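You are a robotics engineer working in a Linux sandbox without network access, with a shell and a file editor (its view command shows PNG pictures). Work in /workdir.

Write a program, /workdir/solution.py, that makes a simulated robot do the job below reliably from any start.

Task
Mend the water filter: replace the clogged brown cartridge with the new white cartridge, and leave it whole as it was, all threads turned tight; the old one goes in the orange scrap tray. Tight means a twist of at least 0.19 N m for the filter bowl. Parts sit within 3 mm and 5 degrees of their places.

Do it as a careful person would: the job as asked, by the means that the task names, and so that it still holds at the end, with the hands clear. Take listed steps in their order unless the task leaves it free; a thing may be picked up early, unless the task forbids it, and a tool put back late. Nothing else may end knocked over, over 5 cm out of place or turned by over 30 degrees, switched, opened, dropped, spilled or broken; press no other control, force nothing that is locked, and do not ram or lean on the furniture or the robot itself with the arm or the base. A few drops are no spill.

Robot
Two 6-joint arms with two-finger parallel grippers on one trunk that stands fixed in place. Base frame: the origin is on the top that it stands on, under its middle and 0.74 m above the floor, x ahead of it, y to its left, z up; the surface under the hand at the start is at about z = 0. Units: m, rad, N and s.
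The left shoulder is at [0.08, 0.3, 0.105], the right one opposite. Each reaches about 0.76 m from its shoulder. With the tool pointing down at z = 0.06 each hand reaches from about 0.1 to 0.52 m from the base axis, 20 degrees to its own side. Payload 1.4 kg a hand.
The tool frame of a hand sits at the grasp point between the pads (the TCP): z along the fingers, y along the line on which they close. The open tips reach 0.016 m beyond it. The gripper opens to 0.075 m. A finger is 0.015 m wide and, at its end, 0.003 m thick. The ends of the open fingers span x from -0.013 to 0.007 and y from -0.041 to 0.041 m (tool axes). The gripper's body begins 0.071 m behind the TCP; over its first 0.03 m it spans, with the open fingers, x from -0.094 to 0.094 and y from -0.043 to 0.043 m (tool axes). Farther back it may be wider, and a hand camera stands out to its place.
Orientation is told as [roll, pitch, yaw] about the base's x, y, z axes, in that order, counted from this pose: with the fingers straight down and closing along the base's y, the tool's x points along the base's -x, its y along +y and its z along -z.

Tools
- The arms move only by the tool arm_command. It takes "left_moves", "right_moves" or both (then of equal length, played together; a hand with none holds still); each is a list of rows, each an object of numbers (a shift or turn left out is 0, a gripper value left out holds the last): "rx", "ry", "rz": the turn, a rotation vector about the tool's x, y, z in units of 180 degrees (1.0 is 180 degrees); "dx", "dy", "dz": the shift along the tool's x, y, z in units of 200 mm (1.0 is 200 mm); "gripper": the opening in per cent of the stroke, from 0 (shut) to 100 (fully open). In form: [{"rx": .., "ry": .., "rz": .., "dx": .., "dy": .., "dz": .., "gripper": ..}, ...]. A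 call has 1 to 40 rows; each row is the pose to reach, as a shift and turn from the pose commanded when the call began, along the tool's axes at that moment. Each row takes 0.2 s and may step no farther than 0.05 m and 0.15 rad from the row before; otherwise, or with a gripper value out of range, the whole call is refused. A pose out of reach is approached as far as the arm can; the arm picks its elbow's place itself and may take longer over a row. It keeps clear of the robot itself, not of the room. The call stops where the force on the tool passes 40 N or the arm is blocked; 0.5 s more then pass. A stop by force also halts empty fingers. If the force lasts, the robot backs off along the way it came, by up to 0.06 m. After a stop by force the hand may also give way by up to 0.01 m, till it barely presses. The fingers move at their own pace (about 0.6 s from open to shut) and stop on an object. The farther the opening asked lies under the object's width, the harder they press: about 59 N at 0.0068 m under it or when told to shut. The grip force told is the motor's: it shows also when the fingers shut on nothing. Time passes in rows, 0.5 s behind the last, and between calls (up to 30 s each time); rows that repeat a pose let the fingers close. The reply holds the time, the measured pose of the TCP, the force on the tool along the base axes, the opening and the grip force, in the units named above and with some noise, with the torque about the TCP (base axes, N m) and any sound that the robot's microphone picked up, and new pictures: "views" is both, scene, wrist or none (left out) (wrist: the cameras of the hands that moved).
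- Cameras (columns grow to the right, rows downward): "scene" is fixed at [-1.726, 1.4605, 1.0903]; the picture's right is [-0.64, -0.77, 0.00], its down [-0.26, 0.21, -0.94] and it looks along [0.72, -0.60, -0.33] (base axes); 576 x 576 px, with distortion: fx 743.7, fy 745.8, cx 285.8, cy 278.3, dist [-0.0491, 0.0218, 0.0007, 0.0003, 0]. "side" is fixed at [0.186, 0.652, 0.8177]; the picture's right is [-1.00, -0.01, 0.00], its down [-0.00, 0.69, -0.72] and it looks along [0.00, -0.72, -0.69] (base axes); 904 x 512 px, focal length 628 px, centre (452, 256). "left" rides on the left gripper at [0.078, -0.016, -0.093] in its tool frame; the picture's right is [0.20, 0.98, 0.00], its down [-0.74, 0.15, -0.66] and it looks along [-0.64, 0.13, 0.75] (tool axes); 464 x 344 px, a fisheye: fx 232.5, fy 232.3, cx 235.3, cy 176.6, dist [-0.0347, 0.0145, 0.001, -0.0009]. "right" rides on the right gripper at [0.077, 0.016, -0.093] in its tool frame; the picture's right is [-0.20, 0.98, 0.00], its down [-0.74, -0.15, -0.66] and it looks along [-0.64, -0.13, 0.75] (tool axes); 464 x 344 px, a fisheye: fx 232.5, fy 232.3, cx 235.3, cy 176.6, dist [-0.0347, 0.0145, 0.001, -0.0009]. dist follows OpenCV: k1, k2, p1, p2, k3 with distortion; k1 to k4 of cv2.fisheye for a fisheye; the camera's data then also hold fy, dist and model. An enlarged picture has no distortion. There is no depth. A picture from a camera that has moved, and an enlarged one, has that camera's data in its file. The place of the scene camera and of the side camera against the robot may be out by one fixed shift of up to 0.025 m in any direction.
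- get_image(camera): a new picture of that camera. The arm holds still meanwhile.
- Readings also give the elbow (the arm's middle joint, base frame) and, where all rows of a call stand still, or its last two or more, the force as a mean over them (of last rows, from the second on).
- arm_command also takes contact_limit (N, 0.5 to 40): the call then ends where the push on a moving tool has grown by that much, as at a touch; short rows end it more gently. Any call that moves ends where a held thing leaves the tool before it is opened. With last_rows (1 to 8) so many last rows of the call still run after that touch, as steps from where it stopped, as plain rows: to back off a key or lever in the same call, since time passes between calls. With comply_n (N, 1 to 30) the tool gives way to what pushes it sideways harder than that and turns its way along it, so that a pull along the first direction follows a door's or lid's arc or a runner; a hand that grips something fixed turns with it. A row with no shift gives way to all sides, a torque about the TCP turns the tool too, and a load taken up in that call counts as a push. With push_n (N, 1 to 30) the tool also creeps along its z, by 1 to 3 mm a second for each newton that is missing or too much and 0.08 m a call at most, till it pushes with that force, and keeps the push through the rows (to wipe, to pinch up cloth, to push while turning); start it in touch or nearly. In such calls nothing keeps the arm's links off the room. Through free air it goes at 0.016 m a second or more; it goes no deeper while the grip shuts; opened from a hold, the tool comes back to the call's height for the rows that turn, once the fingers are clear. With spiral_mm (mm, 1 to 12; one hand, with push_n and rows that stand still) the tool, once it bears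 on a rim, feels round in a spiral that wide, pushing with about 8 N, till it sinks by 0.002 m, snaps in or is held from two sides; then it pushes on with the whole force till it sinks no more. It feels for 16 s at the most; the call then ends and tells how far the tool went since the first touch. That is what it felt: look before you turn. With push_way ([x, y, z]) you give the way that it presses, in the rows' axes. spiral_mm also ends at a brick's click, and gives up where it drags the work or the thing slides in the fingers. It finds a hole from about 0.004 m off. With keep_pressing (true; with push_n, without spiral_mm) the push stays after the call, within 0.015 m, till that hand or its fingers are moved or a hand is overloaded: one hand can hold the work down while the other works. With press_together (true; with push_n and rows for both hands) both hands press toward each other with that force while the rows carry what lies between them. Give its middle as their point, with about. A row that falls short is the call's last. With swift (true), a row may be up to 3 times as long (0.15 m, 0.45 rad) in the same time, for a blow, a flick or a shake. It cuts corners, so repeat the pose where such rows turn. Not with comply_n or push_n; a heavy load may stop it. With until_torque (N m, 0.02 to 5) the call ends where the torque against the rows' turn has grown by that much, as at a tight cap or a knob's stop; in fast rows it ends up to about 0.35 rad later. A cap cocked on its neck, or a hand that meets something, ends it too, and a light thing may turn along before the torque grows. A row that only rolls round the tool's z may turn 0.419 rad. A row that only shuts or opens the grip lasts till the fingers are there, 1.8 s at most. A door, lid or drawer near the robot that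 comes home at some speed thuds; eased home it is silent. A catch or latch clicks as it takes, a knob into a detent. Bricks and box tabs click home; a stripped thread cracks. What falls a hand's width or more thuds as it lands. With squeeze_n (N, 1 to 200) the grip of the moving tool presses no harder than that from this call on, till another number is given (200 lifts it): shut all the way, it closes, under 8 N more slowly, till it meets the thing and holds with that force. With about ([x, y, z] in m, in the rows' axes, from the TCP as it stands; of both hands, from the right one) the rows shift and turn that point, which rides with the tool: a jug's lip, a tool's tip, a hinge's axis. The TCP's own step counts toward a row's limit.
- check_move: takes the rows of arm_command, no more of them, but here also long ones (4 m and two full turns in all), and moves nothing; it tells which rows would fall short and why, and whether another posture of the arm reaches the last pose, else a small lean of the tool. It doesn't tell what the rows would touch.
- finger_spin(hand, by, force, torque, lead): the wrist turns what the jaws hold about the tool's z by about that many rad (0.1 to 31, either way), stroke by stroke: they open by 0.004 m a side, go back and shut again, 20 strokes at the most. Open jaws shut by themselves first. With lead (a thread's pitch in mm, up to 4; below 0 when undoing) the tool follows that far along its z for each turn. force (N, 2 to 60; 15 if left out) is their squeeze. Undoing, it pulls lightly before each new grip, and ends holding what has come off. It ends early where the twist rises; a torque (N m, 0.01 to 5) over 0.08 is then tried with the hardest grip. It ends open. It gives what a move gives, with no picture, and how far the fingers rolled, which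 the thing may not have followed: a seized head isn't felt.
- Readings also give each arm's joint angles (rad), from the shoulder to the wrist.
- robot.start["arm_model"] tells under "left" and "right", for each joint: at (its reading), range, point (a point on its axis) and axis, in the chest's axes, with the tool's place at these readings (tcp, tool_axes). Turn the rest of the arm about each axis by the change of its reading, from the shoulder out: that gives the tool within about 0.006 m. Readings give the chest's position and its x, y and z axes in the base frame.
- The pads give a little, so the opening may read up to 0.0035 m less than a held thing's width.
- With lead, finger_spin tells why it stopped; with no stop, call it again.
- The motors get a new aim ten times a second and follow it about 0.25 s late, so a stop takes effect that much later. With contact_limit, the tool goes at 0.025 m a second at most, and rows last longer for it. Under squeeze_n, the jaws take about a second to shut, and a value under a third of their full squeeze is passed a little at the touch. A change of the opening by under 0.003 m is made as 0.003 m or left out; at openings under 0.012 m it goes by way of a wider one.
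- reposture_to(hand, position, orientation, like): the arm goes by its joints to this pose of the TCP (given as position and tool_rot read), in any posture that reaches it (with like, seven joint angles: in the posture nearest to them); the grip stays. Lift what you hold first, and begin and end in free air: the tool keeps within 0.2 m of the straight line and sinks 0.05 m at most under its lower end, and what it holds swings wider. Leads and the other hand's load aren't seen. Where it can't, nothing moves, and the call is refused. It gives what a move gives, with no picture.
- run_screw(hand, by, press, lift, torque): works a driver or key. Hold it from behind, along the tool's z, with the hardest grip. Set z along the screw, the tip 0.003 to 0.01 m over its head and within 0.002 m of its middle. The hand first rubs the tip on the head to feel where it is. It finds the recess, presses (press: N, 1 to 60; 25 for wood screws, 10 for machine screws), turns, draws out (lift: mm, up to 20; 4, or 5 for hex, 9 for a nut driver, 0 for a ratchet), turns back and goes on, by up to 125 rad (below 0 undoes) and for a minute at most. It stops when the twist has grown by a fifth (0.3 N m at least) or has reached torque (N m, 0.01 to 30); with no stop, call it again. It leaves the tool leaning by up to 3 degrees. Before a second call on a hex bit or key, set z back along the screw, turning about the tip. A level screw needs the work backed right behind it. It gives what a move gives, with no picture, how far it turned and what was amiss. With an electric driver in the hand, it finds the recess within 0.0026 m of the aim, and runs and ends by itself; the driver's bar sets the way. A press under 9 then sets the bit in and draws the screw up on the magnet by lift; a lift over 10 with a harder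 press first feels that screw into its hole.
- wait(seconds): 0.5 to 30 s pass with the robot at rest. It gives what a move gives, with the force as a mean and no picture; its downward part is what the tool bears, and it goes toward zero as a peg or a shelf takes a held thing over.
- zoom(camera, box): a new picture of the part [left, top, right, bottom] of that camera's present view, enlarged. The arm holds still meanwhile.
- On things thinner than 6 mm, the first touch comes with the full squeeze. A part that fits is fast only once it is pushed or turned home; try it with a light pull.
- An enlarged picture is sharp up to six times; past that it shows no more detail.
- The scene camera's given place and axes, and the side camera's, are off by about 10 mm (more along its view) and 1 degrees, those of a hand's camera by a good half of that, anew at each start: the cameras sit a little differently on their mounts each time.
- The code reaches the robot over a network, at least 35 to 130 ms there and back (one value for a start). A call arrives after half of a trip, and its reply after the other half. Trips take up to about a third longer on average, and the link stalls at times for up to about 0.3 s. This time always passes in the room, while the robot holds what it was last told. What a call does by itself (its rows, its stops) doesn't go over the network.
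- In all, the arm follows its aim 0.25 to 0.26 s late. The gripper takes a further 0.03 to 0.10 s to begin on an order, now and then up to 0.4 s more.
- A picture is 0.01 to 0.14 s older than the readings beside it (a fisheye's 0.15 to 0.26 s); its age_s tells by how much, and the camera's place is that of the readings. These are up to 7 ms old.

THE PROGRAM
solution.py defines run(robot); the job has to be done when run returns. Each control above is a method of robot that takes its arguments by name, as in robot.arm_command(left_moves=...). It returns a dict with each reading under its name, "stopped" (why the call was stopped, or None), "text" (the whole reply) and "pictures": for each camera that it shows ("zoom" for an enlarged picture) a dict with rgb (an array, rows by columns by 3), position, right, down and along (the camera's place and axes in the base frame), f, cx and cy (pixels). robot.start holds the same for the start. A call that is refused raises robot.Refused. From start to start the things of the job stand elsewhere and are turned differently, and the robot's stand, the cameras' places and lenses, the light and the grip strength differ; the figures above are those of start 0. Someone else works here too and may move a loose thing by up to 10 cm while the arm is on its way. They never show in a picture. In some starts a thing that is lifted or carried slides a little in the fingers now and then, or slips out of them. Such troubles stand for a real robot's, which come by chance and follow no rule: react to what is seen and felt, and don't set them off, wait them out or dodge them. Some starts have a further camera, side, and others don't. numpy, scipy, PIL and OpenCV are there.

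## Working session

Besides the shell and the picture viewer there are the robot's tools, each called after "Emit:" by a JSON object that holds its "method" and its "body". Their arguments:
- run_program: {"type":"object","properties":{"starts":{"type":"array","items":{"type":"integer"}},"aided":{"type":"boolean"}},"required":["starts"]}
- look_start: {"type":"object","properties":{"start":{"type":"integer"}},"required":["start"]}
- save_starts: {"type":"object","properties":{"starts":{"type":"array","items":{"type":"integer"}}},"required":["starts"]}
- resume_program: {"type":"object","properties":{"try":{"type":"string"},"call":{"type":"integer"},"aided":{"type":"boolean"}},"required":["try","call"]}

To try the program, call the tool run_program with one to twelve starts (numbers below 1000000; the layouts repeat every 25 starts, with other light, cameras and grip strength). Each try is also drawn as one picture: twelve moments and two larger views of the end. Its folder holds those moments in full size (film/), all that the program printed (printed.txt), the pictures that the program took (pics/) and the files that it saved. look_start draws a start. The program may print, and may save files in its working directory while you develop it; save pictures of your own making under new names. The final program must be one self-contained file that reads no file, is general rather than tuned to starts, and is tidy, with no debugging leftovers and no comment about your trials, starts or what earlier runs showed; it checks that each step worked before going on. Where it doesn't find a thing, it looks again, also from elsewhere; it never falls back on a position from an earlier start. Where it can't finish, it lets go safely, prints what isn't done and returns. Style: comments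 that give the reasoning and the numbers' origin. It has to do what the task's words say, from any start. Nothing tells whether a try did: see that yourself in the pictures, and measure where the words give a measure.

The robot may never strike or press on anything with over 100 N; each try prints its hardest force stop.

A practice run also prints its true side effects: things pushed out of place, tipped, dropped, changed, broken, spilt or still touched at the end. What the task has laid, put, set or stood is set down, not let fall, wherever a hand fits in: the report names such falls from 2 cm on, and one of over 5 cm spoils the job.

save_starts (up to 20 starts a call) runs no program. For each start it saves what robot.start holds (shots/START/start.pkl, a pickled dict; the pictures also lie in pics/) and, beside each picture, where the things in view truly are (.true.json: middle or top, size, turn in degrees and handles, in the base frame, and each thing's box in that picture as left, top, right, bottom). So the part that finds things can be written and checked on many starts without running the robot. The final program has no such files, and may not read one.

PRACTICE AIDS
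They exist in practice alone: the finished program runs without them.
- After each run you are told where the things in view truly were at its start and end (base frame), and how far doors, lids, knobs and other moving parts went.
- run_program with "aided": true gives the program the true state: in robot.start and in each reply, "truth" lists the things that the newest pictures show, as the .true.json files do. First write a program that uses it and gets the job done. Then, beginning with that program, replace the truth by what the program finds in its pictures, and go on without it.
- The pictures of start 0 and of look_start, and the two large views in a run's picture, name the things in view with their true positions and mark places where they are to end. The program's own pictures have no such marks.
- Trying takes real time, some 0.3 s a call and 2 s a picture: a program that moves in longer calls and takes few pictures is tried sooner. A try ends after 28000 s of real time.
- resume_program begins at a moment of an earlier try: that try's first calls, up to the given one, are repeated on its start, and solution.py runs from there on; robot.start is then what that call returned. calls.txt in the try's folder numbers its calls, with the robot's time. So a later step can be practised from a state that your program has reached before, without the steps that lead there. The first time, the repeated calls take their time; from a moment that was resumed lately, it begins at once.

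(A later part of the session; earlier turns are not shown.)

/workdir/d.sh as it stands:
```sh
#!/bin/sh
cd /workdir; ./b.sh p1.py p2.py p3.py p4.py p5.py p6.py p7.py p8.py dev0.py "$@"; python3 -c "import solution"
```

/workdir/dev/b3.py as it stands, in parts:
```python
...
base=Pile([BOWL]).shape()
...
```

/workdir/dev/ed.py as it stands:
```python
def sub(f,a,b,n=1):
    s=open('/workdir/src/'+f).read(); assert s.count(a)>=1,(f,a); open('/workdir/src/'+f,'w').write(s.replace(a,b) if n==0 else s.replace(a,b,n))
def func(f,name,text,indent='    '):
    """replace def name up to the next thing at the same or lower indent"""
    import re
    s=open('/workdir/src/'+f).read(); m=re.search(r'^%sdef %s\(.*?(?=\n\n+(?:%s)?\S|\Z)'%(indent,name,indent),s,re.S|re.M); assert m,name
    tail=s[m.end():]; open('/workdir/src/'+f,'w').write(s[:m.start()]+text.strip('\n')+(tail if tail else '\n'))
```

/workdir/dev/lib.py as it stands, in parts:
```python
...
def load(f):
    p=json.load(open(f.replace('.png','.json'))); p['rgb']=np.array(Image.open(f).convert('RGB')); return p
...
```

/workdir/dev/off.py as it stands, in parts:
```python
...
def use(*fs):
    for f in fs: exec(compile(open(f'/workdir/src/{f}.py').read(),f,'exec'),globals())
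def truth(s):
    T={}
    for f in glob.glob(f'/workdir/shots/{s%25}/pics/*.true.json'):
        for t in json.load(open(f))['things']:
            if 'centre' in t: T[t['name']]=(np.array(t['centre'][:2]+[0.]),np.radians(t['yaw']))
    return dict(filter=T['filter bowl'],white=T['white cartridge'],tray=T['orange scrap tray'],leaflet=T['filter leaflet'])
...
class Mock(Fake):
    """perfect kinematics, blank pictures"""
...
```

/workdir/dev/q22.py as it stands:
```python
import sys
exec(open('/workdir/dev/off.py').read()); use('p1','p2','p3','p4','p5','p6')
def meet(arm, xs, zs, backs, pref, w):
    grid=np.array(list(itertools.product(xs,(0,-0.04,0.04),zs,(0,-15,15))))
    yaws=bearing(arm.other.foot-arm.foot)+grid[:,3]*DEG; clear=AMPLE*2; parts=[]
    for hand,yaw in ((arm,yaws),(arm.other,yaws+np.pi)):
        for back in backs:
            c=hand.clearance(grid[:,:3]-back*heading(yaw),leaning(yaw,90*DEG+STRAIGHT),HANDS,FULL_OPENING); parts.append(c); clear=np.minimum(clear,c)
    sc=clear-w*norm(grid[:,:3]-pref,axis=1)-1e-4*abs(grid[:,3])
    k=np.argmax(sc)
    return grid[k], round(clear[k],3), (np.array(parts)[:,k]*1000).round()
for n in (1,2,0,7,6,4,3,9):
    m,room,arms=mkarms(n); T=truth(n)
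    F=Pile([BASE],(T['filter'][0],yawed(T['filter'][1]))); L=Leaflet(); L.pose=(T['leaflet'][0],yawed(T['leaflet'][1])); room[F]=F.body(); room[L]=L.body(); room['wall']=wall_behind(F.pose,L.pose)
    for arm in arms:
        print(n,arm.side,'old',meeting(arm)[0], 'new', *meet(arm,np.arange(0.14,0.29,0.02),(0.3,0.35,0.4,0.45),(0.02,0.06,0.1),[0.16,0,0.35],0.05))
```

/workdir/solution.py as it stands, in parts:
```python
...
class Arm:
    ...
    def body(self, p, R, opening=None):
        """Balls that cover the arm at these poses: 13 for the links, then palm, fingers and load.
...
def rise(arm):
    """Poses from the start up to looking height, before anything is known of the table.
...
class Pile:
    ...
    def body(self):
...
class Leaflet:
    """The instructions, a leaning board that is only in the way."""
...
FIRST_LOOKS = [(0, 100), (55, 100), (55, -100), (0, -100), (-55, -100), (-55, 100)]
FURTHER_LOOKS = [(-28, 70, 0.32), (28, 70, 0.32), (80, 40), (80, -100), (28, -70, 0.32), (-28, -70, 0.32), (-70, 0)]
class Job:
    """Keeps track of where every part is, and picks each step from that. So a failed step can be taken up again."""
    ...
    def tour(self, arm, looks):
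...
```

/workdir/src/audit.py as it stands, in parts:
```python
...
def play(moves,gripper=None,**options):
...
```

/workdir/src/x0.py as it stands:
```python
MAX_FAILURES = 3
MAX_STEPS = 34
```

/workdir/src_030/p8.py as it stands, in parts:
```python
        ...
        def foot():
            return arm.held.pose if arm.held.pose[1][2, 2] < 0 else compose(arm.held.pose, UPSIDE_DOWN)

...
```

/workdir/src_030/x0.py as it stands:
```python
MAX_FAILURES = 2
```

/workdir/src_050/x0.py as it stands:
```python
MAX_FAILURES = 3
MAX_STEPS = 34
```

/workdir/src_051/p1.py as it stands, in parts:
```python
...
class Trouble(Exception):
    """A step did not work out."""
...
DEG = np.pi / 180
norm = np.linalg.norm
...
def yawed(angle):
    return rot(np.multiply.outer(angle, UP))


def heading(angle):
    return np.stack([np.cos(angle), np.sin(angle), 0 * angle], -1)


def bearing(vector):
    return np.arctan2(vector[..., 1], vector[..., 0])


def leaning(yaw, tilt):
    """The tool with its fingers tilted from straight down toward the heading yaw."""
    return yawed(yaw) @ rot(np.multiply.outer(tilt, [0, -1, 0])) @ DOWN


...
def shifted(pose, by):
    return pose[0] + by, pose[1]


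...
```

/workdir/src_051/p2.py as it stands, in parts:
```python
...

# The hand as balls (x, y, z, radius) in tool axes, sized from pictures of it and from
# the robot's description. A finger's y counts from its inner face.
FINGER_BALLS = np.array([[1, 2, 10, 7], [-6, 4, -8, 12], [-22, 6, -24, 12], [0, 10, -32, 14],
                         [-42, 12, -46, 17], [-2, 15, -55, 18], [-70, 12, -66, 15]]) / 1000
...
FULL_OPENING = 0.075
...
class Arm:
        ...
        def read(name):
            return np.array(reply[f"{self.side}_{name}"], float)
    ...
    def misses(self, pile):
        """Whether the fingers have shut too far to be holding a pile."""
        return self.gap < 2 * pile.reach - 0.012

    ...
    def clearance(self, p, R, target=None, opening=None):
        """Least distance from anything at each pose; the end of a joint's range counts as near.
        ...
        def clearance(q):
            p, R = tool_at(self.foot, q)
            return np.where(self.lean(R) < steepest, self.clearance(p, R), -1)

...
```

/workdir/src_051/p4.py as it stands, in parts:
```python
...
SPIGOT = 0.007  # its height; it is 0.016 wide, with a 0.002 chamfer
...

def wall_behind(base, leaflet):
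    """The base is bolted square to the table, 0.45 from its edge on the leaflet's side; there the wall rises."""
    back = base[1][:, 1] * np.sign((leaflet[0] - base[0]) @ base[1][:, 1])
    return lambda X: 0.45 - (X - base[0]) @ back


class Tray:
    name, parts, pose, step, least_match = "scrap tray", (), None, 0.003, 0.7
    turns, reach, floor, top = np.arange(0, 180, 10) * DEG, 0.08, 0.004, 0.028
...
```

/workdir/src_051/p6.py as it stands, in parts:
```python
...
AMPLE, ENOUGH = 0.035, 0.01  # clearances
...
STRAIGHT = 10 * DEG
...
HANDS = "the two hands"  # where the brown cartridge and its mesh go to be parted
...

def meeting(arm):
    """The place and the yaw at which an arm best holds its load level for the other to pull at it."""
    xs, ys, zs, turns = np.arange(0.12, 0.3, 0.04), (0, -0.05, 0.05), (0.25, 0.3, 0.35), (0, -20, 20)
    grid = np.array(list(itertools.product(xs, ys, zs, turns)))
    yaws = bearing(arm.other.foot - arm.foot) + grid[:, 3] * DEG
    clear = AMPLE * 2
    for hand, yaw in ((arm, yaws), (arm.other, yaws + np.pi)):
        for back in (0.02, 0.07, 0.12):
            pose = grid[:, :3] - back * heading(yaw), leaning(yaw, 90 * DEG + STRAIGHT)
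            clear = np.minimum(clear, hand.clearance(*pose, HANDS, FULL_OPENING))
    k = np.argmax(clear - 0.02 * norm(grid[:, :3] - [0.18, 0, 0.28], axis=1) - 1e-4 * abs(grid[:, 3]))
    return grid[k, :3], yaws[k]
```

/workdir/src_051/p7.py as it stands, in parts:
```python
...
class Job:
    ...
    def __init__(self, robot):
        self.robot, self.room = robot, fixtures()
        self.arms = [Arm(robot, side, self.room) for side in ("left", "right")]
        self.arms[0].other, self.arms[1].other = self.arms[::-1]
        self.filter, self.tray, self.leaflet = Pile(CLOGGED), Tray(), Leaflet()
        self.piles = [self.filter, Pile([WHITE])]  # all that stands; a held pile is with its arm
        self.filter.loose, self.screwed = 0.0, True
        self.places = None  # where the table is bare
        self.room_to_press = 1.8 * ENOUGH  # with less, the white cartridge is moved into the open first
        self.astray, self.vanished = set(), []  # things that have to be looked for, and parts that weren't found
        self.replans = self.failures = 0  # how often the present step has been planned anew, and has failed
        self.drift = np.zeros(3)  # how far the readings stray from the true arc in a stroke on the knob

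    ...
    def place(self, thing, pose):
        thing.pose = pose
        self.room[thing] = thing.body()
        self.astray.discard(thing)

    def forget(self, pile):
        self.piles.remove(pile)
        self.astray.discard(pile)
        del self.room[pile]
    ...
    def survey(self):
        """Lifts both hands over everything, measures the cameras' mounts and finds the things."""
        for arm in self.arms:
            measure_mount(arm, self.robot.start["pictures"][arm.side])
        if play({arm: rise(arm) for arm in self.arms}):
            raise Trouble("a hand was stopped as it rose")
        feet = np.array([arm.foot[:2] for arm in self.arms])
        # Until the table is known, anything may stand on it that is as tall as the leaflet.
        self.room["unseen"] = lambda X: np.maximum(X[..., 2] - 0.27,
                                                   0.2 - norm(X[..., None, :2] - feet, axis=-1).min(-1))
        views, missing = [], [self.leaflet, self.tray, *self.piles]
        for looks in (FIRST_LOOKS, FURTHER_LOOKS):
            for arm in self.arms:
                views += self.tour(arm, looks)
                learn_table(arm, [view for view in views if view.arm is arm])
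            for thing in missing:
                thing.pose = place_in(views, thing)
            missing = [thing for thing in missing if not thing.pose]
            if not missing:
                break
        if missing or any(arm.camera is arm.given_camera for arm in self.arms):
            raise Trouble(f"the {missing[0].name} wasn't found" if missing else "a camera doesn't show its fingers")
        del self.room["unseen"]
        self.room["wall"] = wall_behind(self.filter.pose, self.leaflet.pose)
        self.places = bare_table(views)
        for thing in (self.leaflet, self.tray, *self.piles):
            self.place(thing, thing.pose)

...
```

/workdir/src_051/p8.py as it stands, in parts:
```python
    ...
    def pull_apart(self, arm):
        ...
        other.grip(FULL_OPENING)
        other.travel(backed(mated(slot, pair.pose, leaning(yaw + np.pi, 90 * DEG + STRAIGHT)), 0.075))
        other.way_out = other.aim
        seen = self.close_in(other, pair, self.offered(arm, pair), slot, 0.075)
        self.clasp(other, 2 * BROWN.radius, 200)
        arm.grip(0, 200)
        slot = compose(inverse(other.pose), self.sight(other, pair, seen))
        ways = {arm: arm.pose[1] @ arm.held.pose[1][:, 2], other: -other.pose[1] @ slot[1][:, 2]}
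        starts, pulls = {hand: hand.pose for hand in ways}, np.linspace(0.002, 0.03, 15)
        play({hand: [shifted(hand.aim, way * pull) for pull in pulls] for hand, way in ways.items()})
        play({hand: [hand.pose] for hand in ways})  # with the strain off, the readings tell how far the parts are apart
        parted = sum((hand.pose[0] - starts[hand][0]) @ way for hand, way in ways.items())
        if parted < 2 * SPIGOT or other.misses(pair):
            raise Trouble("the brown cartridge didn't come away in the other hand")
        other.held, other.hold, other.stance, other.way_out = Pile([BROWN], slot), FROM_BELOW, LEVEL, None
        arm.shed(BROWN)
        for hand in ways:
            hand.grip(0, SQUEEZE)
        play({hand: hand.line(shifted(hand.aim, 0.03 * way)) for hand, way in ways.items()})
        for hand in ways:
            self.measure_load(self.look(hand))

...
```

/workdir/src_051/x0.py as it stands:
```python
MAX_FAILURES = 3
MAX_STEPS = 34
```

```bash
cd /workdir && cat > dev/q24.py <<'EOF'
import sys,os,re
exec(open('/workdir/dev/off.py').read()); use('p1','p2','p3','p4','p5','p6')
for d in sorted(glob.glob('/workdir/runs/0[345]*_start*')):
    n=int(d.split('start')[-1])
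    fs=sorted(glob.glob(d+'/state_*.pkl'),key=lambda f:int(re.findall(r'state_(\d+)',f)[0]))
    if len(fs)<5: continue
    T=truth(n); out=[]
    w2=wall_behind((T['filter'][0],yawed(T['filter'][1])),(T['leaflet'][0],None))
    for f in (fs[0],fs[1],fs[4]):
        st=pickle.load(open(f,'rb')); P=st['piles'][0]['pose']
        e=(bearing(P[1][:,0])-T['filter'][1]+np.pi/2)%np.pi-np.pi/2
        w=wall_behind(P,st['leaflet']); X=np.array([-0.09,-0.4,0.3])
        out.append('%5.1f %4.0f'%(e/DEG,1000*(w(X)-w2(X))))
    if n%25 in(1,2) or 'all' in sys.argv: print(os.path.basename(d),n%25,' | '.join(out), 'true wall at X %.3f'%w2(X))
EOF
python3 dev/q24.py all | awk '{print}' | tail -75
```

```text
035_start128 3   2.2   17 |   1.5   30 |   1.9   29 true wall at X 0.738
035_start130 5   0.0    3 |   2.0   23 |   3.8   36 true wall at X 0.705
035_start132 7   2.9    6 |   3.0   11 |  -0.1   -7 true wall at X 0.705
035_start134 9  -4.0  -44 |  -2.3  -31 |  -3.5  -44 true wall at X 0.738
035_start136 11  -0.2   11 |  -0.7   10 |   1.5   22 true wall at X 0.705
035_start138 13  -0.5   -4 |   2.0   12 |  -1.5  -15 true wall at X 0.705
035_start140 15   2.1   18 |   3.3   34 |   3.0   27 true wall at X 0.705
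035_start141 16   0.6   13 |  -1.7   -6 |  -3.8  -16 true wall at X 0.705
035_start142 17   1.2    3 |   2.3   12 |  -2.7  -17 true wall at X 0.705
035_start144 19  -2.4  -29 |  -2.4  -29 |  -2.4  -28 true wall at X 0.738
035_start67 17   2.0    8 |   2.3   12 |  -3.3  -23 true wall at X 0.705
035_start78 3 -12.2 -139 | -12.6 -131 | -12.3 -127 true wall at X 0.738
036_start150 0   4.2   15 |   3.3    8 |  -2.7  -17 true wall at X 0.705
036_start151 1   0.4   -6 |  -2.4   -9 |  -0.7   -7 true wall at X 0.018
036_start152 2   0.5    6 |   1.1    5 |  -2.3   -8 true wall at X 0.018
036_start154 4  -0.3   -6 |   0.7    7 |   2.0   16 true wall at X 0.705
036_start156 6   0.2    5 |   0.5    4 |  -2.9  -22 true wall at X 0.705
036_start158 8  -0.9   -1 |   0.2   11 |   2.8   33 true wall at X 0.705
036_start160 10   2.2   28 |   0.5   14 |   2.7   33 true wall at X 0.705
036_start162 12   2.3   32 |   0.1   14 |   1.8   29 true wall at X 0.705
036_start164 14  -0.5   -4 |  -0.5   -0 |  -2.6   -9 true wall at X 0.705
036_start168 18  -0.6    1 |   0.9    2 |  -1.2  -11 true wall at X 0.705
036_start170 20  -1.6  -19 |   0.1   -0 |   0.4    1 true wall at X 0.738
036_start171 21   0.7   -1 |   3.0   16 |   4.0   24 true wall at X 0.705
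041_start178 3   8.4   83 |   8.0   93 |   2.9   38 true wall at X 0.738
041_start180 5   0.6    9 |   2.6   30 |   2.6   25 true wall at X 0.705
041_start182 7   2.7    6 |   3.4   13 |  -0.7  -11 true wall at X 0.705
041_start184 9  -3.0  -34 |  -2.2  -29 |  -3.9  -46 true wall at X 0.738
041_start186 11  -1.9   -6 |  -0.6   13 |   2.4   31 true wall at X 0.705
041_start188 13  -0.5   -6 |  -1.3  -13 |  -1.1  -14 true wall at X 0.705
041_start190 15   1.9   17 |   2.8   28 |   3.6   33 true wall at X 0.705
041_start191 16   2.4   20 |   0.5    9 |  -2.7   17 true wall at X 0.705
041_start194 19  -2.0  -20 |  -1.0  -12 |  -2.2  -26 true wall at X 0.738
041_start197 22  -0.8  -10 |  -2.8  -26 |  -2.8  -25 true wall at X 0.738
041_start198 23   0.4    9 |   1.9   19 |   3.7   37 true wall at X 0.705
041_start199 24  -1.2   -5 |   1.3   20 |   3.4   40 true wall at X 0.705
042_start200 0   2.8   12 |   2.6    6 |  -2.4  -15 true wall at X 0.705
042_start201 1   1.3    2 |  -0.7   -4 |  -0.3   -7 true wall at X 0.018
042_start202 2   0.8    7 |   0.7    2 |  -0.3    1 true wall at X 0.018
042_start204 4  -1.0  -13 |   0.5    6 |   2.4   22 true wall at X 0.705
042_start206 6   0.7    7 |   0.2    3 |  -3.1  -25 true wall at X 0.705
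042_start208 8   2.1   27 |   1.9   26 |   2.4   30 true wall at X 0.705
042_start210 10   2.9   31 |   1.2   23 |   3.1   33 true wall at X 0.705
042_start212 12   1.9   30 |   0.4   18 |   2.1   30 true wall at X 0.705
042_start214 14   0.1   -0 |  -1.0   -4 |  -3.6  -11 true wall at X 0.705
042_start217 17   1.5    7 |   2.8   15 |  -2.3  -15 true wall at X 0.705
042_start218 18  -1.9  -11 |  -0.8  -12 |  -1.4  -15 true wall at X 0.705
042_start220 20  -3.2  -34 |  -1.8  -22 |  -3.6  -42 true wall at X 0.738
047_start225 0   2.5   10 |   2.8    7 |  -2.4  -15 true wall at X 0.705
047_start231 6  -0.0    2 |   0.3    3 |  -3.3  -28 true wall at X 0.705
049_start225 0   3.7   12 |   3.7   12 |   3.7   12 true wall at X 0.705
050_start237 12  -2.4  -11 |  -0.8    6 |   1.4   24 true wall at X 0.705
050_start238 13   0.9    7 |   0.9    3 |  -1.2  -16 true wall at X 0.705
050_start239 14   4.3   15 |   2.9   13 |  -3.2  -11 true wall at X 0.705
050_start240 15   2.0   18 |   3.5   35 |   4.0   38 true wall at X 0.705
050_start241 16  -0.3   11 |  -0.4    3 |  -4.2  -21 true wall at X 0.705
050_start242 17   1.7    7 |   2.7   15 |  -2.3  -15 true wall at X 0.705
050_start243 18  -0.5    1 |   0.6    1 |  -1.7  -16 true wall at X 0.705
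050_start244 19  -3.0  -34 |  -3.1  -34 |  -2.1  -24 true wall at X 0.738
050_start245 20  -0.8  -11 |  -1.0  -11 |  -0.8  -11 true wall at X 0.738
050_start246 21  -0.8  -16 |   1.8    5 |   3.8   23 true wall at X 0.705
050_start247 22   0.9   10 |   0.6    8 |  -1.7  -15 true wall at X 0.738
050_start248 23   1.0   16 |   2.1   23 |   3.5   32 true wall at X 0.705
051_start238 13  -0.3   -9 |  -0.3   -9 |  -0.3   -9 true wall at X 0.705
052_start249 24  -0.4    1 |   1.2   19 |   1.3   18 true wall at X 0.705
052_start250 0   2.0    5 |  -0.7   -6 |  -0.7   -8 true wall at X 0.705
052_start251 1   6.1   25 |   1.3    5 |   1.4    1 true wall at X 0.018
052_start253 3  -1.1  -15 |  -1.4   -5 |  -0.2    5 true wall at X 0.738
052_start254 4  -1.1  -16 |   0.2    3 |   0.2    2 true wall at X 0.705
052_start255 5  -1.1   -7 |   1.2   15 |   1.7   15 true wall at X 0.705
052_start256 6   0.2    1 |  -1.0   -7 |  -1.8  -17 true wall at X 0.705
052_start257 7   2.3    3 |   1.4    2 |   1.2   -1 true wall at X 0.705
052_start258 8   0.1    8 |   0.1   12 |   0.7   14 true wall at X 0.705
052_start259 9  -3.6  -41 |  -4.1  -48 |  -3.9  -48 true wall at X 0.738
052_start260 10   1.9   23 |   0.7   16 |   1.1   16 true wall at X 0.705
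```

```bash
cd /workdir && cat > /tmp/e.py <<'EOF'
exec(open('dev/ed.py').read())
func('p6.py','meeting','''def meeting(arm):
    """The place and the yaw at which an arm best holds its load level for the other to pull at it.

    The elbows swing out backward for this, so near the wall the hands have to meet further ahead.
    """
    xs, ys, zs, turns = np.arange(0.12, 0.3, 0.02), (0, -0.05, 0.05), (0.3, 0.35, 0.4), (0, -20, 20)
    grid = np.array(list(itertools.product(xs, ys, zs, turns)))
    yaws = bearing(arm.other.foot - arm.foot) + grid[:, 3] * DEG
    clear = AMPLE
    for hand, yaw in ((arm, yaws), (arm.other, yaws + np.pi)):
        for back in (0.02, 0.06, 0.1):
            pose = grid[:, :3] - back * heading(yaw), leaning(yaw, 90 * DEG + STRAIGHT)
            clear = np.minimum(clear, hand.clearance(*pose, HANDS, FULL_OPENING))
    k = np.argmax(clear - 0.02 * norm(grid[:, :3] - [0.16, 0, 0.35], axis=1) - 1e-4 * abs(grid[:, 3]))
    if clear[k] < 0:
        raise Trouble("there is no room for the hands to meet")
    return grid[k, :3], yaws[k]
''',indent='')
sub('p7.py','''        self.astray.discard(thing)

    def forget''','''        self.astray.discard(thing)
        if thing is self.filter:
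            self.room["wall"] = wall_behind(pose, self.leaflet.pose)

    def forget''')
sub('p7.py','''        self.room["wall"] = wall_behind(self.filter.pose, self.leaflet.pose)
        self.places''','''        self.places''')
EOF
python3 /tmp/e.py; tail -22 src/p6.py; cat dev/all.sh; cat src/audit.py; python3 dev/q22.py | cut -c1-60
```

```text
    if score < 0:
        raise Trouble("neither hand can turn the knob")
    return choice


def meeting(arm):
    """The place and the yaw at which an arm best holds its load level for the other to pull at it.

    The elbows swing out backward for this, so near the wall the hands have to meet further ahead.
    """
    xs, ys, zs, turns = np.arange(0.12, 0.3, 0.02), (0, -0.05, 0.05), (0.3, 0.35, 0.4), (0, -20, 20)
    grid = np.array(list(itertools.product(xs, ys, zs, turns)))
    yaws = bearing(arm.other.foot - arm.foot) + grid[:, 3] * DEG
    clear = AMPLE
    for hand, yaw in ((arm, yaws), (arm.other, yaws + np.pi)):
        for back in (0.02, 0.06, 0.1):
            pose = grid[:, :3] - back * heading(yaw), leaning(yaw, 90 * DEG + STRAIGHT)
            clear = np.minimum(clear, hand.clearance(*pose, HANDS, FULL_OPENING))
    k = np.argmax(clear - 0.02 * norm(grid[:, :3] - [0.16, 0, 0.35], axis=1) - 1e-4 * abs(grid[:, 3]))
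    if clear[k] < 0:
        raise Trouble("there is no room for the hands to meet")
    return grid[k, :3], yaws[k]
cd /workdir; ./b.sh p1.py p2.py p3.py p4.py p5.py p6.py p7.py p8.py; a=${1:-0}; (python3 dev/m1.py $(seq $a $((a+12))) > /tmp/a.txt 2>&1 &  python3 dev/m1.py $(seq $((a+13)) $((a+24))) > /tmp/b.txt 2>&1; wait); cat /tmp/a.txt /tmp/b.txt | sed 's/ take//g; s/aside//g' | cut -c1-320

AUDIT={}
_play0=play
def play(moves,gripper=None,**options):
    import traceback as tb
    names=[f.name for f in tb.extract_stack()]; top=next((n for n in names if n in('take','set_aside','scrap','stack','pull_apart','unscrew','tighten','survey','seek','recover','clear_hands')),'')
    for a,poses in moves.items():
        c,r,_=a.body(np.array([p for p,R in poses]),np.array([R for p,R in poses]))
        for key,d in a.room.items():
            if key=='unseen': continue
            name=key if isinstance(key,str) else key.name; fixed=name in('wall','mast','mast foot','leaflet')
            gaps=d(c[:,1:])-r[1:]
            for part,g in (('link',gaps[:,:12]),('hand',gaps[:,12:] if fixed else None)):
                if g is not None and g.min()<AUDIT.get((part,name),(9,))[0]: AUDIT[part,name]=(g.min(),a.side[0],top,'travel' in names)
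    return _play0(moves,gripper,**options)
def audit(lim=0.015):
    s=' | '.join('%s-%s %.0f %s %s%s'%(k[0],k[1][:7],v[0]*1000,v[1],v[2],'*'*v[3]) for k,v in sorted(AUDIT.items(),key=lambda kv:kv[1][0]) if v[0]<lim); AUDIT.clear(); return s
1 left old [0.24 0.   0.35] new [0.22 0.   0.45 0.  ] 0.026 
1 right old [0.24 0.   0.35] new [0.22 0.   0.45 0.  ] 0.026
2 left old [0.24 0.   0.35] new [0.22 0.   0.45 0.  ] 0.026 
2 right old [0.24 0.   0.35] new [0.22 0.   0.45 0.  ] 0.026
0 left old [0.16 0.   0.35] new [0.14 0.   0.35 0.  ] 0.046 
0 right old [0.16 0.   0.35] new [0.14 0.   0.35 0.  ] 0.046
7 left old [0.16 0.   0.35] new [0.14 0.   0.35 0.  ] 0.046 
7 right old [0.16 0.   0.35] new [0.14 0.   0.35 0.  ] 0.046
6 left old [0.16 0.   0.35] new [0.14 0.   0.35 0.  ] 0.046 
6 right old [0.16 0.   0.35] new [0.14 0.   0.35 0.  ] 0.046
4 left old [0.16 0.   0.35] new [0.14 0.   0.35 0.  ] 0.046 
4 right old [0.16 0.   0.35] new [0.14 0.   0.35 0.  ] 0.046
3 left old [0.16 0.   0.35] new [0.14 0.   0.35 0.  ] 0.046 
3 right old [0.16 0.   0.35] new [0.14 0.   0.35 0.  ] 0.046
9 left old [0.16 0.   0.35] new [0.14 0.   0.35 0.  ] 0.046 
9 right old [0.16 0.   0.35] new [0.14 0.   0.35 0.  ] 0.046
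```

```bash
cd /workdir && cat > /tmp/e.py <<'EOF'
exec(open('dev/ed.py').read())
func('p4.py','wall_behind','''def wall_behind(base, leaflet):
    """The base is bolted square to the table, 0.45 from its edge on the leaflet's side; there the wall rises.

    It is taken to be 0.02 nearer, since the base's turn is only known to a few degrees.
    """
    back = base[1][:, 1] * np.sign((leaflet[0] - base[0]) @ base[1][:, 1])
    return lambda X: 0.43 - (X - base[0]) @ back
''',indent='')
sub('p8.py','''        starts, pulls = {hand: hand.pose for hand in ways}, np.linspace(0.002, 0.03, 15)
        play({hand: [shifted(hand.aim, way * pull) for pull in pulls] for hand, way in ways.items()})
        play({hand: [hand.pose] for hand in ways})  # with the strain off, the readings tell how far the parts are apart
        parted = sum((hand.pose[0] - starts[hand][0]) @ way for hand, way in ways.items())
        if parted < 2 * SPIGOT or other.misses(pair):
''','''        starts, pulls = {hand: hand.pose for hand in ways}, np.linspace(0.002, 0.03, 15)
        for _ in range(2):  # after a pull that was cut short, the cartridge may be too loose to be let go
            play({hand: [shifted(hand.aim, way * pull) for pull in pulls] for hand, way in ways.items()})
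            play({hand: [hand.pose] for hand in ways})  # only with the strain off do the readings tell the distance
            parted = sum((hand.pose[0] - starts[hand][0]) @ way for hand, way in ways.items()) > 2 * SPIGOT
            if parted:
                break
        if not parted or other.misses(pair):
''')
EOF
python3 /tmp/e.py; python3 dev/q22.py | cut -c1-30 | head -6; sed -n 1,200p dev/m1.py; (time sh dev/all.sh 0) 2>&1 | tail -60
```

```text
1 left old [0.26 0.   0.35] ne
1 right old [0.26 0.   0.35] n
2 left old [0.26 0.   0.35] ne
2 right old [0.26 0.   0.35] n
0 left old [0.16 0.   0.35] ne
0 right old [0.16 0.   0.35] n
# logic test: perfect robot, stubbed perception
exec(open('/workdir/dev/off.py').read()); exec(compile(open('/workdir/solution.py').read(),'solution.py','exec'))
import traceback
exec(open('/workdir/src/audit.py').read())
say=mm=lambda *a:0
class V:
    def __init__(s,arm): s.arm=arm; s.tool=arm.pose; s.screens=[]; s.eye=arm.pose[0]
    def fit(s,shape,pose,*a): return Sight(pose,0.9,0.3)
    fit_widely=fit
class J(Job):
    def look(s,arm,at=None): return V(arm)
    def survey(s):
        T=truth(s.n); play({a:rise(a) for a in s.arms})
        for k,th in (('filter',s.filter),('white',s.piles[1]),('tray',s.tray),('leaflet',s.leaflet)): s.place(th,(T[k][0],yawed(T[k][1])))
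        s.room['wall']=wall_behind(s.filter.pose,s.leaflet.pose)
        G=GRID[::4,::4].reshape(-1,3); w=np.min([G[:,0]+.06,.59-G[:,0],.54-abs(G[:,1])],0)
        if s.n%25 in(1,2): w=np.min([G[:,0]+.06,(.344-G[:,0]*.82-G[:,1]*.72),G[:,1]+.56],0)
        for a in s.arms: w=np.minimum(w,a.base(G)-.005)
        for k,b in s.room.items():
            if k!='table': w=np.minimum(w,b(G+.003*UP)-.012)
        s.places=G+w[:,None]*UP
        if s.n>=25:
            g=np.random.default_rng(s.n)
            for th in (s.filter,s.piles[1],s.tray,s.leaflet): s.place(th,shifted(th.pose,g.normal(0,.008,3)*[1,1,0]))
            th=(s.piles[1],s.tray)[g.integers(2)]; p0=th.pose
            for _ in range(200):
                p=shifted(p0,heading(np.array(g.uniform(0,6.3)))*g.uniform(.03,.1))
                if min([b(p[0]+.005*UP) for k,b in s.room.items() if k is not th and k!='table']+[a.base(p[0]) for a in s.arms])>th.reach+.03 and p[0][0]>0: s.place(th,p); s.log.append('moved %s(%.2f,%.2f)'%(th.name[:5],*p[0][:2])); break
        for a in s.arms: s.rest(a)
    def clasp(s,arm,width,squeeze): s.robot.W[arm.side]=width; Job.clasp(s,arm,width,squeeze)
    def parting(s,view,pile,parts,seen,whole): return parts
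    def take(s,pile,parts,arm,hold,yaw):
        s.want=parts[0]; s.log.append('%s take %s t%d'%(arm.side[0],parts[0].name[:5],round(hold.tilt/DEG))); Job.take(s,pile,parts,arm,hold,yaw)
    def set_aside(s,arm): Job.set_aside(s,arm); s.log.append('aside(%.2f,%.2f)'%tuple(s.piles[-1].pose[0][:2]))
    def lower(s,arm,depth): d=depth-.02 if depth>.04 else .015; arm.play(arm.line(shifted(arm.aim,-d*UP))); return d
    def lifts(s,arm,seen): return s.filter.loose>=THREAD
    def press(s,arm,way): pass
    def tighten(s):
        for k,(arm,seen,angle) in enumerate(s.strokes(-1)):
            s.turn(arm,seen,angle,.06)
            if k==2: break
        s.log.append('%s tight %d'%(arm.side[0],angle/DEG)); s.withdraw(arm)
class M(Mock):
    W={}
    def arm_command(s,**kw):
        Mock.arm_command(s,**kw)
        for k in s.G: s.G[k]=max(s.G[k],s.W.get(k,0)) if s.G[k]<.01 else s.G[k]
        return s.reply()
for n in map(int,sys.argv[1:]):
    m=M(n%25); j=J(m); j.n=n; j.log=[]; t0=time.time()
    try:
        j.survey()
        for _ in range(25):
            if j.step(): break
        for a in j.arms: j.rest(a)
        print(n,'OK' if j.filter.parts==MENDED else 'BAD',round(m.t),m.calls,round(time.time()-t0),'; '.join(j.log) if __import__('os').environ.get('LOG') else audit(),flush=True)
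    except Trouble as e: print(n,'TROUBLE',e,'; '.join(j.log),[f.name for f in traceback.extract_tb(e.__traceback__)][2:],flush=True)
Traceback (most recent call last):
  File "/workdir/dev/m1.py", line 52, in <module>
    j.survey()
    ~~~~~~~~^^
  File "/workdir/dev/m1.py", line 14, in survey
    for k,th in (('filter',s.filter),('white',s.piles[1]),('tray',s.tray),('leaflet',s.leaflet)): s.place(th,(T[k][0],yawed(T[k][1])))
                                                                                                  ~~~~~~~^^^^^^^^^^^^^^^^^^^^^^^^^^^^^
  File "solution.py", line 1125, in place
    self.room["wall"] = wall_behind(pose, self.leaflet.pose)
                        ~~~~~~~~~~~^^^^^^^^^^^^^^^^^^^^^^^^^
  File "solution.py", line 824, in wall_behind
    back = base[1][:, 1] * np.sign((leaflet[0] - base[0]) @ base[1][:, 1])
                                    ~~~~~~~^^^
TypeError: 'NoneType' object is not subscriptable
Traceback (most recent call last):
  File "/workdir/dev/m1.py", line 52, in <module>
    j.survey()
    ~~~~~~~~^^
  File "/workdir/dev/m1.py", line 14, in survey
    for k,th in (('filter',s.filter),('white',s.piles[1]),('tray',s.tray),('leaflet',s.leaflet)): s.place(th,(T[k][0],yawed(T[k][1])))
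                                                                                                  ~~~~~~~^^^^^^^^^^^^^^^^^^^^^^^^^^^^^
  File "solution.py", line 1125, in place
    self.room["wall"] = wall_behind(pose, self.leaflet.pose)
                        ~~~~~~~~~~~^^^^^^^^^^^^^^^^^^^^^^^^^
  File "solution.py", line 824, in wall_behind
    back = base[1][:, 1] * np.sign((leaflet[0] - base[0]) @ base[1][:, 1])
                                    ~~~~~~~^^^
TypeError: 'NoneType' object is not subscriptable

real	0m0.587s
user	0m0.954s
sys	0m0.086s
```

```bash
cd /workdir && sed -i "s/for k,th in (('filter',s.filter),('white',s.piles\[1\]),('tray',s.tray),('leaflet',s.leaflet))/for k,th in (('leaflet',s.leaflet),('filter',s.filter),('white',s.piles[1]),('tray',s.tray))/" dev/m1.py && cat > dev/q25.py <<'EOF'
# audit of the real survey tour against the true wall / leaflet
exec(open('/workdir/dev/off.py').read()); exec(compile(open('/workdir/solution.py').read(),'solution.py','exec'))
import os
for n in [int(a) for a in sys.argv[1:]]:
    m=Mock(n); j=Job(m); T=truth(n)
    F=(T['filter'][0],yawed(T['filter'][1])); L=Leaflet(); L.pose=(T['leaflet'][0],yawed(T['leaflet'][1])); w0=wall_behind(F,L.pose); lb=L.body()
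    wall=lambda X:w0(X)+0.02; leaf=lambda X:lb(X)+0.015
    _p=play; rec=[]
    def play(moves,gripper=None,**o):
        for a,poses in moves.items():
            c,r,_=a.body(np.array([p for p,R in poses]),np.array([R for p,R in poses]))
            g=wall(c)-r; h=leaf(c)-r
            rec.append('%s w%.0f(b%d,%d/%d) l%.0f'%(a.side[0],g.min()*1000,g.min(0).argmin(),g.min(1).argmin(),len(poses),h.min()*1000))
        return _p(moves,gripper,**o)
    play({a:rise(a) for a in j.arms})
    feet=np.array([a.foot[:2] for a in j.arms])
    j.room["unseen"] = lambda X: np.maximum(X[..., 2] - 0.27, 0.2 - norm(X[..., None, :2] - feet, axis=-1).min(-1))
    j.look=lambda arm:None
    for looks in (FIRST_LOOKS,FURTHER_LOOKS):
        for a in j.arms: list(j.tour(a,looks))
    print(n,m.start['right_position'],' | '.join(r for r in rec if r[0]=='r')); play=_p
EOF
ls shots | tr '\n' ' '; python3 dev/q25.py 1 2 501 502 526 527
```

```text
0 1 10 11 12 13 14 15 16 17 18 19 2 20 21 22 225 23 231 24 3 4 5 500 501 502 503 504 505 506 507 508 509 510 511 512 513 514 515 516 517 518 519 520 521 522 523 524 525 526 527 528 529 530 531 532 533 534 535 536 537 538 539 6 7 8 9 1 [0.3086, -0.2965, 0.1303] r w112(b5,14/15) l65 | r w94(b5,19/22) l60 | r w23(b5,14/16) l61 | r w32(b5,0/38) l13 | r w34(b5,15/17) l24 | r w47(b5,0/17) l47 | r w6(b32,28/36) l32 | r w65(b15,0/20) l49 | r w135(b5,0/12) l58 | r w71(b5,12/17) l59 | r w60(b5,7/15) l37 | r w54(b5,2/23) l9 | r w75(b5,9/17) l20 | r w76(b5,2/18) l61 | r w27(b37,16/18) l48 | r w46(b37,0/11) l57
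2 [0.187, -0.6247, 0.1309] r w-15(b25,14/15) l12 | r w-11(b25,0/30) l39 | r w23(b5,14/16) l39 | r w32(b5,0/38) l41 | r w34(b5,15/17) l45 | r w47(b5,0/17) l21 | r w6(b32,28/36) l21 | r w65(b15,0/20) l39 | r w135(b5,0/12) l39 | r w71(b5,12/17) l39 | r w60(b5,7/15) l44 | r w54(b5,2/23) l13 | r w75(b5,9/17) l21 | r w76(b5,2/18) l39 | r w27(b37,16/18) l39 | r w46(b37,0/11) l39
501 [0.3087, -0.2967, 0.1301] r w113(b5,14/15) l65 | r w94(b5,19/22) l60 | r w23(b5,14/16) l61 | r w32(b5,0/38) l13 | r w34(b5,15/17) l24 | r w47(b5,0/17) l47 | r w6(b32,28/36) l32 | r w65(b15,0/20) l49 | r w135(b5,0/12) l58 | r w71(b5,12/17) l59 | r w60(b5,7/15) l37 | r w54(b5,2/23) l9 | r w75(b5,9/17) l20 | r w76(b5,2/18) l61 | r w27(b37,16/18) l48 | r w46(b37,0/11) l57
502 [0.1867, -0.6248, 0.1307] r w-15(b25,14/15) l12 | r w-11(b25,0/30) l39 | r w23(b5,14/16) l39 | r w32(b5,0/38) l41 | r w34(b5,15/17) l45 | r w47(b5,0/17) l21 | r w6(b32,28/36) l21 | r w65(b15,0/20) l39 | r w135(b5,0/12) l39 | r w71(b5,12/17) l39 | r w60(b5,7/15) l44 | r w54(b5,2/23) l13 | r w75(b5,9/17) l21 | r w76(b5,2/18) l39 | r w27(b37,16/18) l39 | r w46(b37,0/11) l39
526 [0.3087, -0.2968, 0.1304] r w113(b5,14/15) l65 | r w94(b5,19/22) l60 | r w23(b5,14/16) l61 | r w32(b5,0/38) l13 | r w34(b5,15/17) l24 | r w47(b5,0/17) l47 | r w6(b32,28/36) l32 | r w65(b15,0/20) l49 | r w135(b5,0/12) l58 | r w71(b5,12/17) l59 | r w60(b5,7/15) l37 | r w54(b5,2/23) l9 | r w75(b5,9/17) l20 | r w76(b5,2/18) l61 | r w27(b37,16/18) l48 | r w46(b37,0/11) l57
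527 [0.1873, -0.6263, 0.1304] r w-17(b25,14/15) l12 | r w-13(b25,0/30) l39 | r w23(b5,14/16) l39 | r w32(b5,0/38) l41 | r w34(b5,15/17) l45 | r w47(b5,0/17) l21 | r w6(b32,28/36) l21 | r w65(b15,0/20) l39 | r w135(b5,0/12) l39 | r w71(b5,12/17) l39 | r w60(b5,7/15) l44 | r w54(b5,2/23) l13 | r w75(b5,9/17) l21 | r w76(b5,2/18) l39 | r w27(b37,16/18) l39 | r w46(b37,0/11) l39
```

```bash
cd /workdir && cat > /tmp/e.py <<'EOF'
exec(open('dev/ed.py').read())
sub('p7.py','''        feet = np.array([arm.foot[:2] for arm in self.arms])
        # Until the table is known, anything may stand on it that is as tall as the leaflet.
        self.room["unseen"] = lambda X: np.maximum(X[..., 2] - 0.27,
                                                   0.2 - norm(X[..., None, :2] - feet, axis=-1).min(-1))
''','''        self.room["unseen"] = unseen(self.arms[0].foot)
''')
sub('p2.py','''

# The hand as balls''','''

def unseen(foot):
    """What has to be reckoned with before the first look, on either side, around an arm's foot.

    From 0.2 out, things may stand that are as tall as the leaflet. And where the robot
    stands across a corner of the table, the wall passes as near behind the foot, at 45 degrees.
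    """
    def distance(X):
        x, y = X[..., 0] - foot[0], abs(X[..., 1]) - abs(foot[1])
        return np.minimum(np.maximum(X[..., 2] - 0.27, 0.2 - np.hypot(x, y)), 0.2 + (x - y) / np.sqrt(2))
    return distance


# The hand as balls''')
EOF
python3 /tmp/e.py; ./b.sh p1.py p2.py p3.py p4.py p5.py p6.py p7.py p8.py; sed -i 's/^    j.room\["unseen"\] = .*/    j.room["unseen"]=unseen(j.arms[0].foot)/' dev/q25.py; python3 dev/q25.py 1 2 527 0 3 4
```

```text
1 [0.3086, -0.2965, 0.1303] r w112(b5,14/15) l65 | r w94(b5,19/22) l60 | r w23(b5,14/16) l61 | r w32(b5,0/38) l13 | r w34(b5,15/17) l24 | r w47(b5,0/17) l47 | r w37(b25,3/39) l32 | r w65(b15,0/20) l49 | r w135(b5,0/12) l58 | r w71(b5,12/17) l59 | r w60(b5,7/15) l37 | r w54(b5,2/23) l9 | r w75(b5,9/17) l20 | r w76(b5,2/18) l61 | r w27(b37,16/18) l48 | r w46(b37,0/11) l57
2 [0.187, -0.6247, 0.1309] r w-15(b25,14/15) l12 | r w9(b25,0/29) l39 | r w23(b5,14/16) l39 | r w32(b5,0/38) l41 | r w34(b5,15/17) l45 | r w47(b5,0/17) l21 | r w37(b25,3/39) l21 | r w65(b15,0/20) l39 | r w135(b5,0/12) l39 | r w71(b5,12/17) l39 | r w60(b5,7/15) l44 | r w54(b5,2/23) l13 | r w75(b5,9/17) l21 | r w76(b5,2/18) l39 | r w27(b37,16/18) l39 | r w46(b37,0/11) l39
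527 [0.1873, -0.6263, 0.1304] r w-17(b25,14/15) l12 | r w7(b25,0/28) l39 | r w23(b5,14/16) l39 | r w32(b5,0/38) l41 | r w34(b5,15/17) l45 | r w47(b5,0/17) l21 | r w37(b25,3/39) l21 | r w65(b15,0/20) l39 | r w135(b5,0/12) l39 | r w71(b5,12/17) l39 | r w60(b5,7/15) l44 | r w54(b5,2/23) l13 | r w75(b5,9/17) l21 | r w76(b5,2/18) l39 | r w27(b37,16/18) l39 | r w46(b37,0/11) l39
0 [0.3084, -0.2978, 0.1302] r w168(b12,0/15) l22 | r w203(b26,11/23) l87 | r w242(b26,3/16) l113 | r w278(b32,4/38) l134 | r w247(b33,11/17) l122 | r w203(b33,3/17) l107 | r w288(b26,23/39) l214 | r w261(b26,17/20) l132 | r w222(b26,8/12) l122 | r w217(b26,6/17) l87 | r w257(b26,0/15) l107 | r w412(b25,16/23) l225 | r w232(b33,15/17) l81 | r w194(b33,7/18) l95 | r w255(b39,0/18) l146 | r w262(b26,9/11) l132
3 [0.3992, -0.2966, 0.133] r w107(b12,0/15) l317 | r w177(b26,0/22) l318 | r w266(b26,3/16) l271 | r w299(b32,4/38) l286 | r w271(b33,10/17) l286 | r w233(b33,3/17) l326 | r w327(b26,23/39) l399 | r w296(b30,18/20) l397 | r w257(b26,8/12) l364 | r w245(b26,6/17) l245 | r w276(b26,0/15) l266 | r w432(b25,16/23) l383 | r w252(b33,14/17) l242 | r w222(b33,7/18) l250 | r w289(b39,0/18) l384 | r w296(b30,9/11) l397
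4 [0.3996, -0.297, 0.1307] r w78(b12,0/15) l235 | r w151(b26,0/22) l225 | r w242(b26,3/16) l191 | r w278(b32,4/38) l225 | r w247(b33,11/17) l202 | r w203(b33,3/17) l235 | r w288(b26,23/39) l289 | r w261(b26,17/20) l287 | r w222(b26,8/12) l288 | r w217(b26,6/17) l175 | r w257(b26,0/15) l190 | r w412(b25,16/23) l296 | r w232(b33,15/17) l163 | r w194(b33,7/18) l171 | r w255(b39,0/18) l286 | r w262(b26,9/11) l287
```

```bash
cd /workdir && cat > dev/q26.py <<'EOF'
exec(open('/workdir/dev/off.py').read()); exec(compile(open('/workdir/solution.py').read(),'solution.py','exec'))
for n in (2,502,527):
    m=Mock(n); j=Job(m); T=truth(n); a=j.arms[1]
    F=(T['filter'][0],yawed(T['filter'][1])); w0=wall_behind(F,(T['leaflet'][0],None))
    poses=[a.aim]+rise(a)
    c,r,_=a.body(np.array([p for p,R in poses]),np.array([R for p,R in poses])); g=w0(c)+0.02-r
    print(n,(g.min(1)*1000).round(),g.argmin(1), m.start['right_tool_rot'])
EOF
python3 dev/q26.py; grep -l "start.*" runs/*_start{2,27,52,77,102,127,152,177,202,227}/printed.txt 2>/dev/null; ls -d runs/*_start{2,27,52,77,102,127,152,177,202,227,252} 2>/dev/null; head -8 runs/042_start202/dev.txt | cut -c1-250
```

```text
2 [-12. -12. -12. -12. -12. -12. -12. -12. -13. -13. -13. -13. -14. -14. -14. -15.] [25 25 25 25 25 25 25 25 25 25 25 25 25 25 25 25] [-0.009, 0.004, -0.01]
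502 [-12. -12. -12. -12. -12. -13. -13. -13. -13. -13. -13. -14. -14. -14. -14. -15.] [25 25 25 25 25 25 25 25 25 25 25 25 25 25 25 25] [-0.009, 0.004, -0.01]
527 [-15. -15. -15. -15. -15. -15. -15. -15. -15. -15. -15. -16. -16. -16. -17. -17.] [25 25 25 25 25 25 25 25 25 25 25 25 25 25 25 25] [-0.007, 0.005, 0.01]
runs/003_start2
runs/014_start2
runs/015_start2
runs/017_start2
runs/020_start2
runs/029_start27
runs/031_start77
runs/036_start152
runs/042_start202
   0    0.0  > survey
   1    3.6   . l n15  p [449.1 296.3 325.4] aim-p [2.4 0.1 4.6] [-0.2 -1.7 -0.0] F [3.  0.3 2.9] T [60.0 70.0 30.0] gap 75.0 Y135/107
   1    3.6   . r n15  p [215.2 -687.6 325.8] aim-p [1.3 -3.3 4.2] [-1.5 0.0 0.1] F [ 1.2 -3.5  3.4] T [90.0 -50.0 10.0] gap 75.0 Y135/107
   3    8.0   . l n18  p [321.1 299.4 333.1] aim-p [-1.1 0.6 -3.1] [-0.4 0.6 0.6] F [ 0.9 -0.4  2.3] T [20.0 -60.0 -40.0] gap 75.0 Y135/107
   6   12.3   . l n17  p [209.6 85.7 332.5] aim-p [-0.5 1.3 -2.5] [0.2 0.5 0.7] F [1.4 1.2 0.8] T [-60.0 -70.0 -50.0] gap 75.0 Y135/107
   9   20.5   . l n36  p [208.6 83.8 332.7] aim-p [0.5 3.2 -2.7] [0.5 0.2 0.5] F [-0.6  1.2 -2.7] T [-40.0 0.0 -50.0] gap 75.0 Y135/107
  12   24.6   . l n16  p [321.4 297.6 331.9] aim-p [-1.4 2.4 -1.9] [-0.1 0.6 0.9] F [0.6 0.2 0.7] T [0.0 -40.0 -50.0] gap 75.0 Y135/107
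  15   28.7   . l n16  p [211.7 513.7 333.0] aim-p [-2.6 -0.7 -3.0] [-0.4 0.2 0.7] F [-0.1  1.2  2.8] T [40.0 -30.0 -70.0] gap 75.0 Y135/107
```

Emit:
{"method": "look_start", "body": {"start": 2}}

```text
t: 0.0
left_position: [0.3994, 0.2969, 0.1171]
left_tool_rot: [-0.005, -0.007, 0.005]
left_ft_force: [0.4, 0.0, -0.4]
left_torque: [0.01, -0.04, 0.03]
left_finger_gap: 0.0749
left_gripper_force: 0.0
left_joint angles: [0.005, 0.429, 0.0, 1.332, 1.374, 1.566, 0.01]
left_elbow: [0.19, 0.2989, 0.345]
right_position: [0.187, -0.6247, 0.1309]
right_tool_rot: [-0.009, 0.004, -0.01]
right_ft_force: [-0.3, 0.0, 0.0]
right_torque: [-0.02, 0.0, -0.02]
right_finger_gap: 0.0749
right_gripper_force: 0.1
right_joint angles: [-1.084, 0.365, 0.0, 1.368, 1.401, 1.58, -1.073]
right_elbow: [0.114, -0.4011, 0.352]
chest position: [-0.0001, 0.0, 0.105]
chest axes: [[1.0, 0.0, 0.0], [0.0, 1.0, 0.0], [0.0, 0.0, 1.0]]
pictures: runs/053_start2/pics/000_scene.png, runs/053_start2/pics/000_right.png, runs/053_start2/pics/000_left.png, runs/053_start2/pics/000_side.png
```

View /workdir/runs/053_start2/pics/000_scene.png

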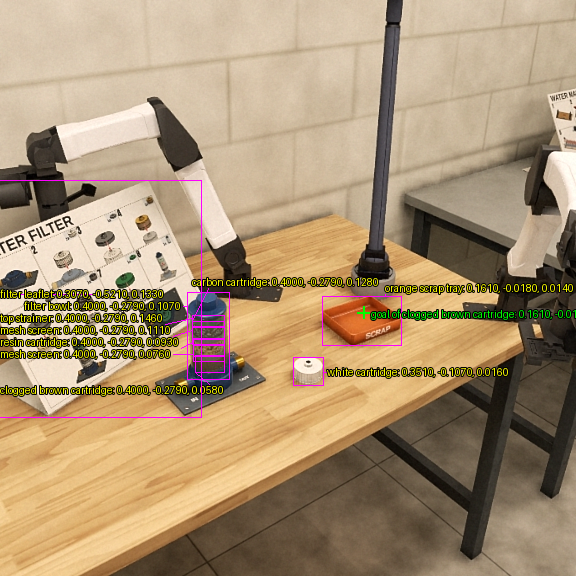

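View /workdir/runs/053_start2/pics/000_side.png

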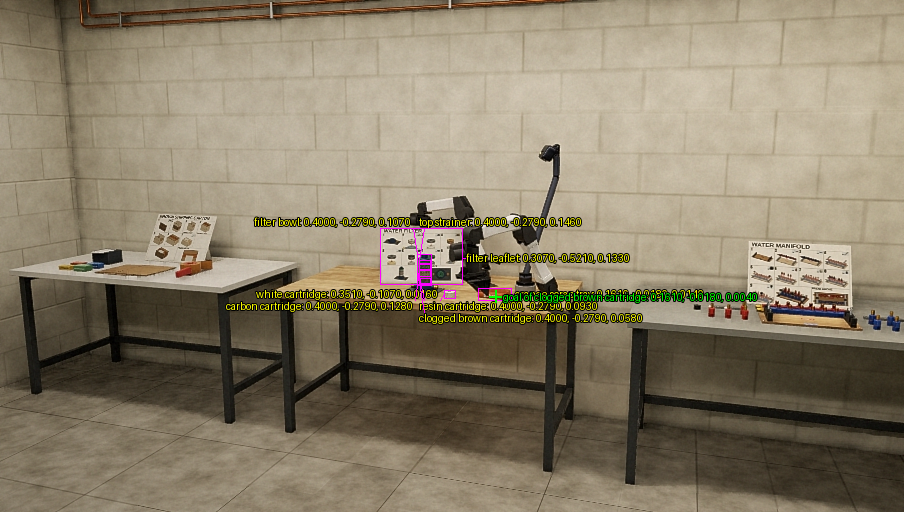

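```bash
cd /workdir && (time sh dev/all.sh 0) 2>&1 | tail -32 | cut -c1-220; ./d.sh x0.py; awk 'length>120' src/p?.py
```

```text
0 OK 513 243 12 
1 OK 416 213 6 hand-wall -197 r set_ | hand-leaflet -28 r set_
2 OK 421 214 6 hand-wall -11 r survey* | hand-leaflet -5 r set_
3 OK 516 289 11 hand-mast fo 13 l
4 OK 487 276 5 
5 OK 518 289 25 
6 OK 435 212 7 
7 OK 526 293 10 
8 OK 484 275 5 
9 OK 486 277 9 
10 OK 497 279 15 
11 OK 513 289 9 
12 OK 520 289 8 hand-mast fo 0 r set_
13 OK 473 226 8 
14 OK 513 244 12 hand-mast fo -42 r set_
15 OK 513 289 10 
16 OK 499 287 7 
17 OK 543 295 18 
18 OK 495 228 40 
19 OK 521 289 27 
20 OK 491 277 11 
21 OK 511 289 9 
22 OK 490 277 15 
23 OK 500 278 10 
24 OK 483 276 6 

real	2m53.380s
user	4m58.803s
sys	0m0.544s
```

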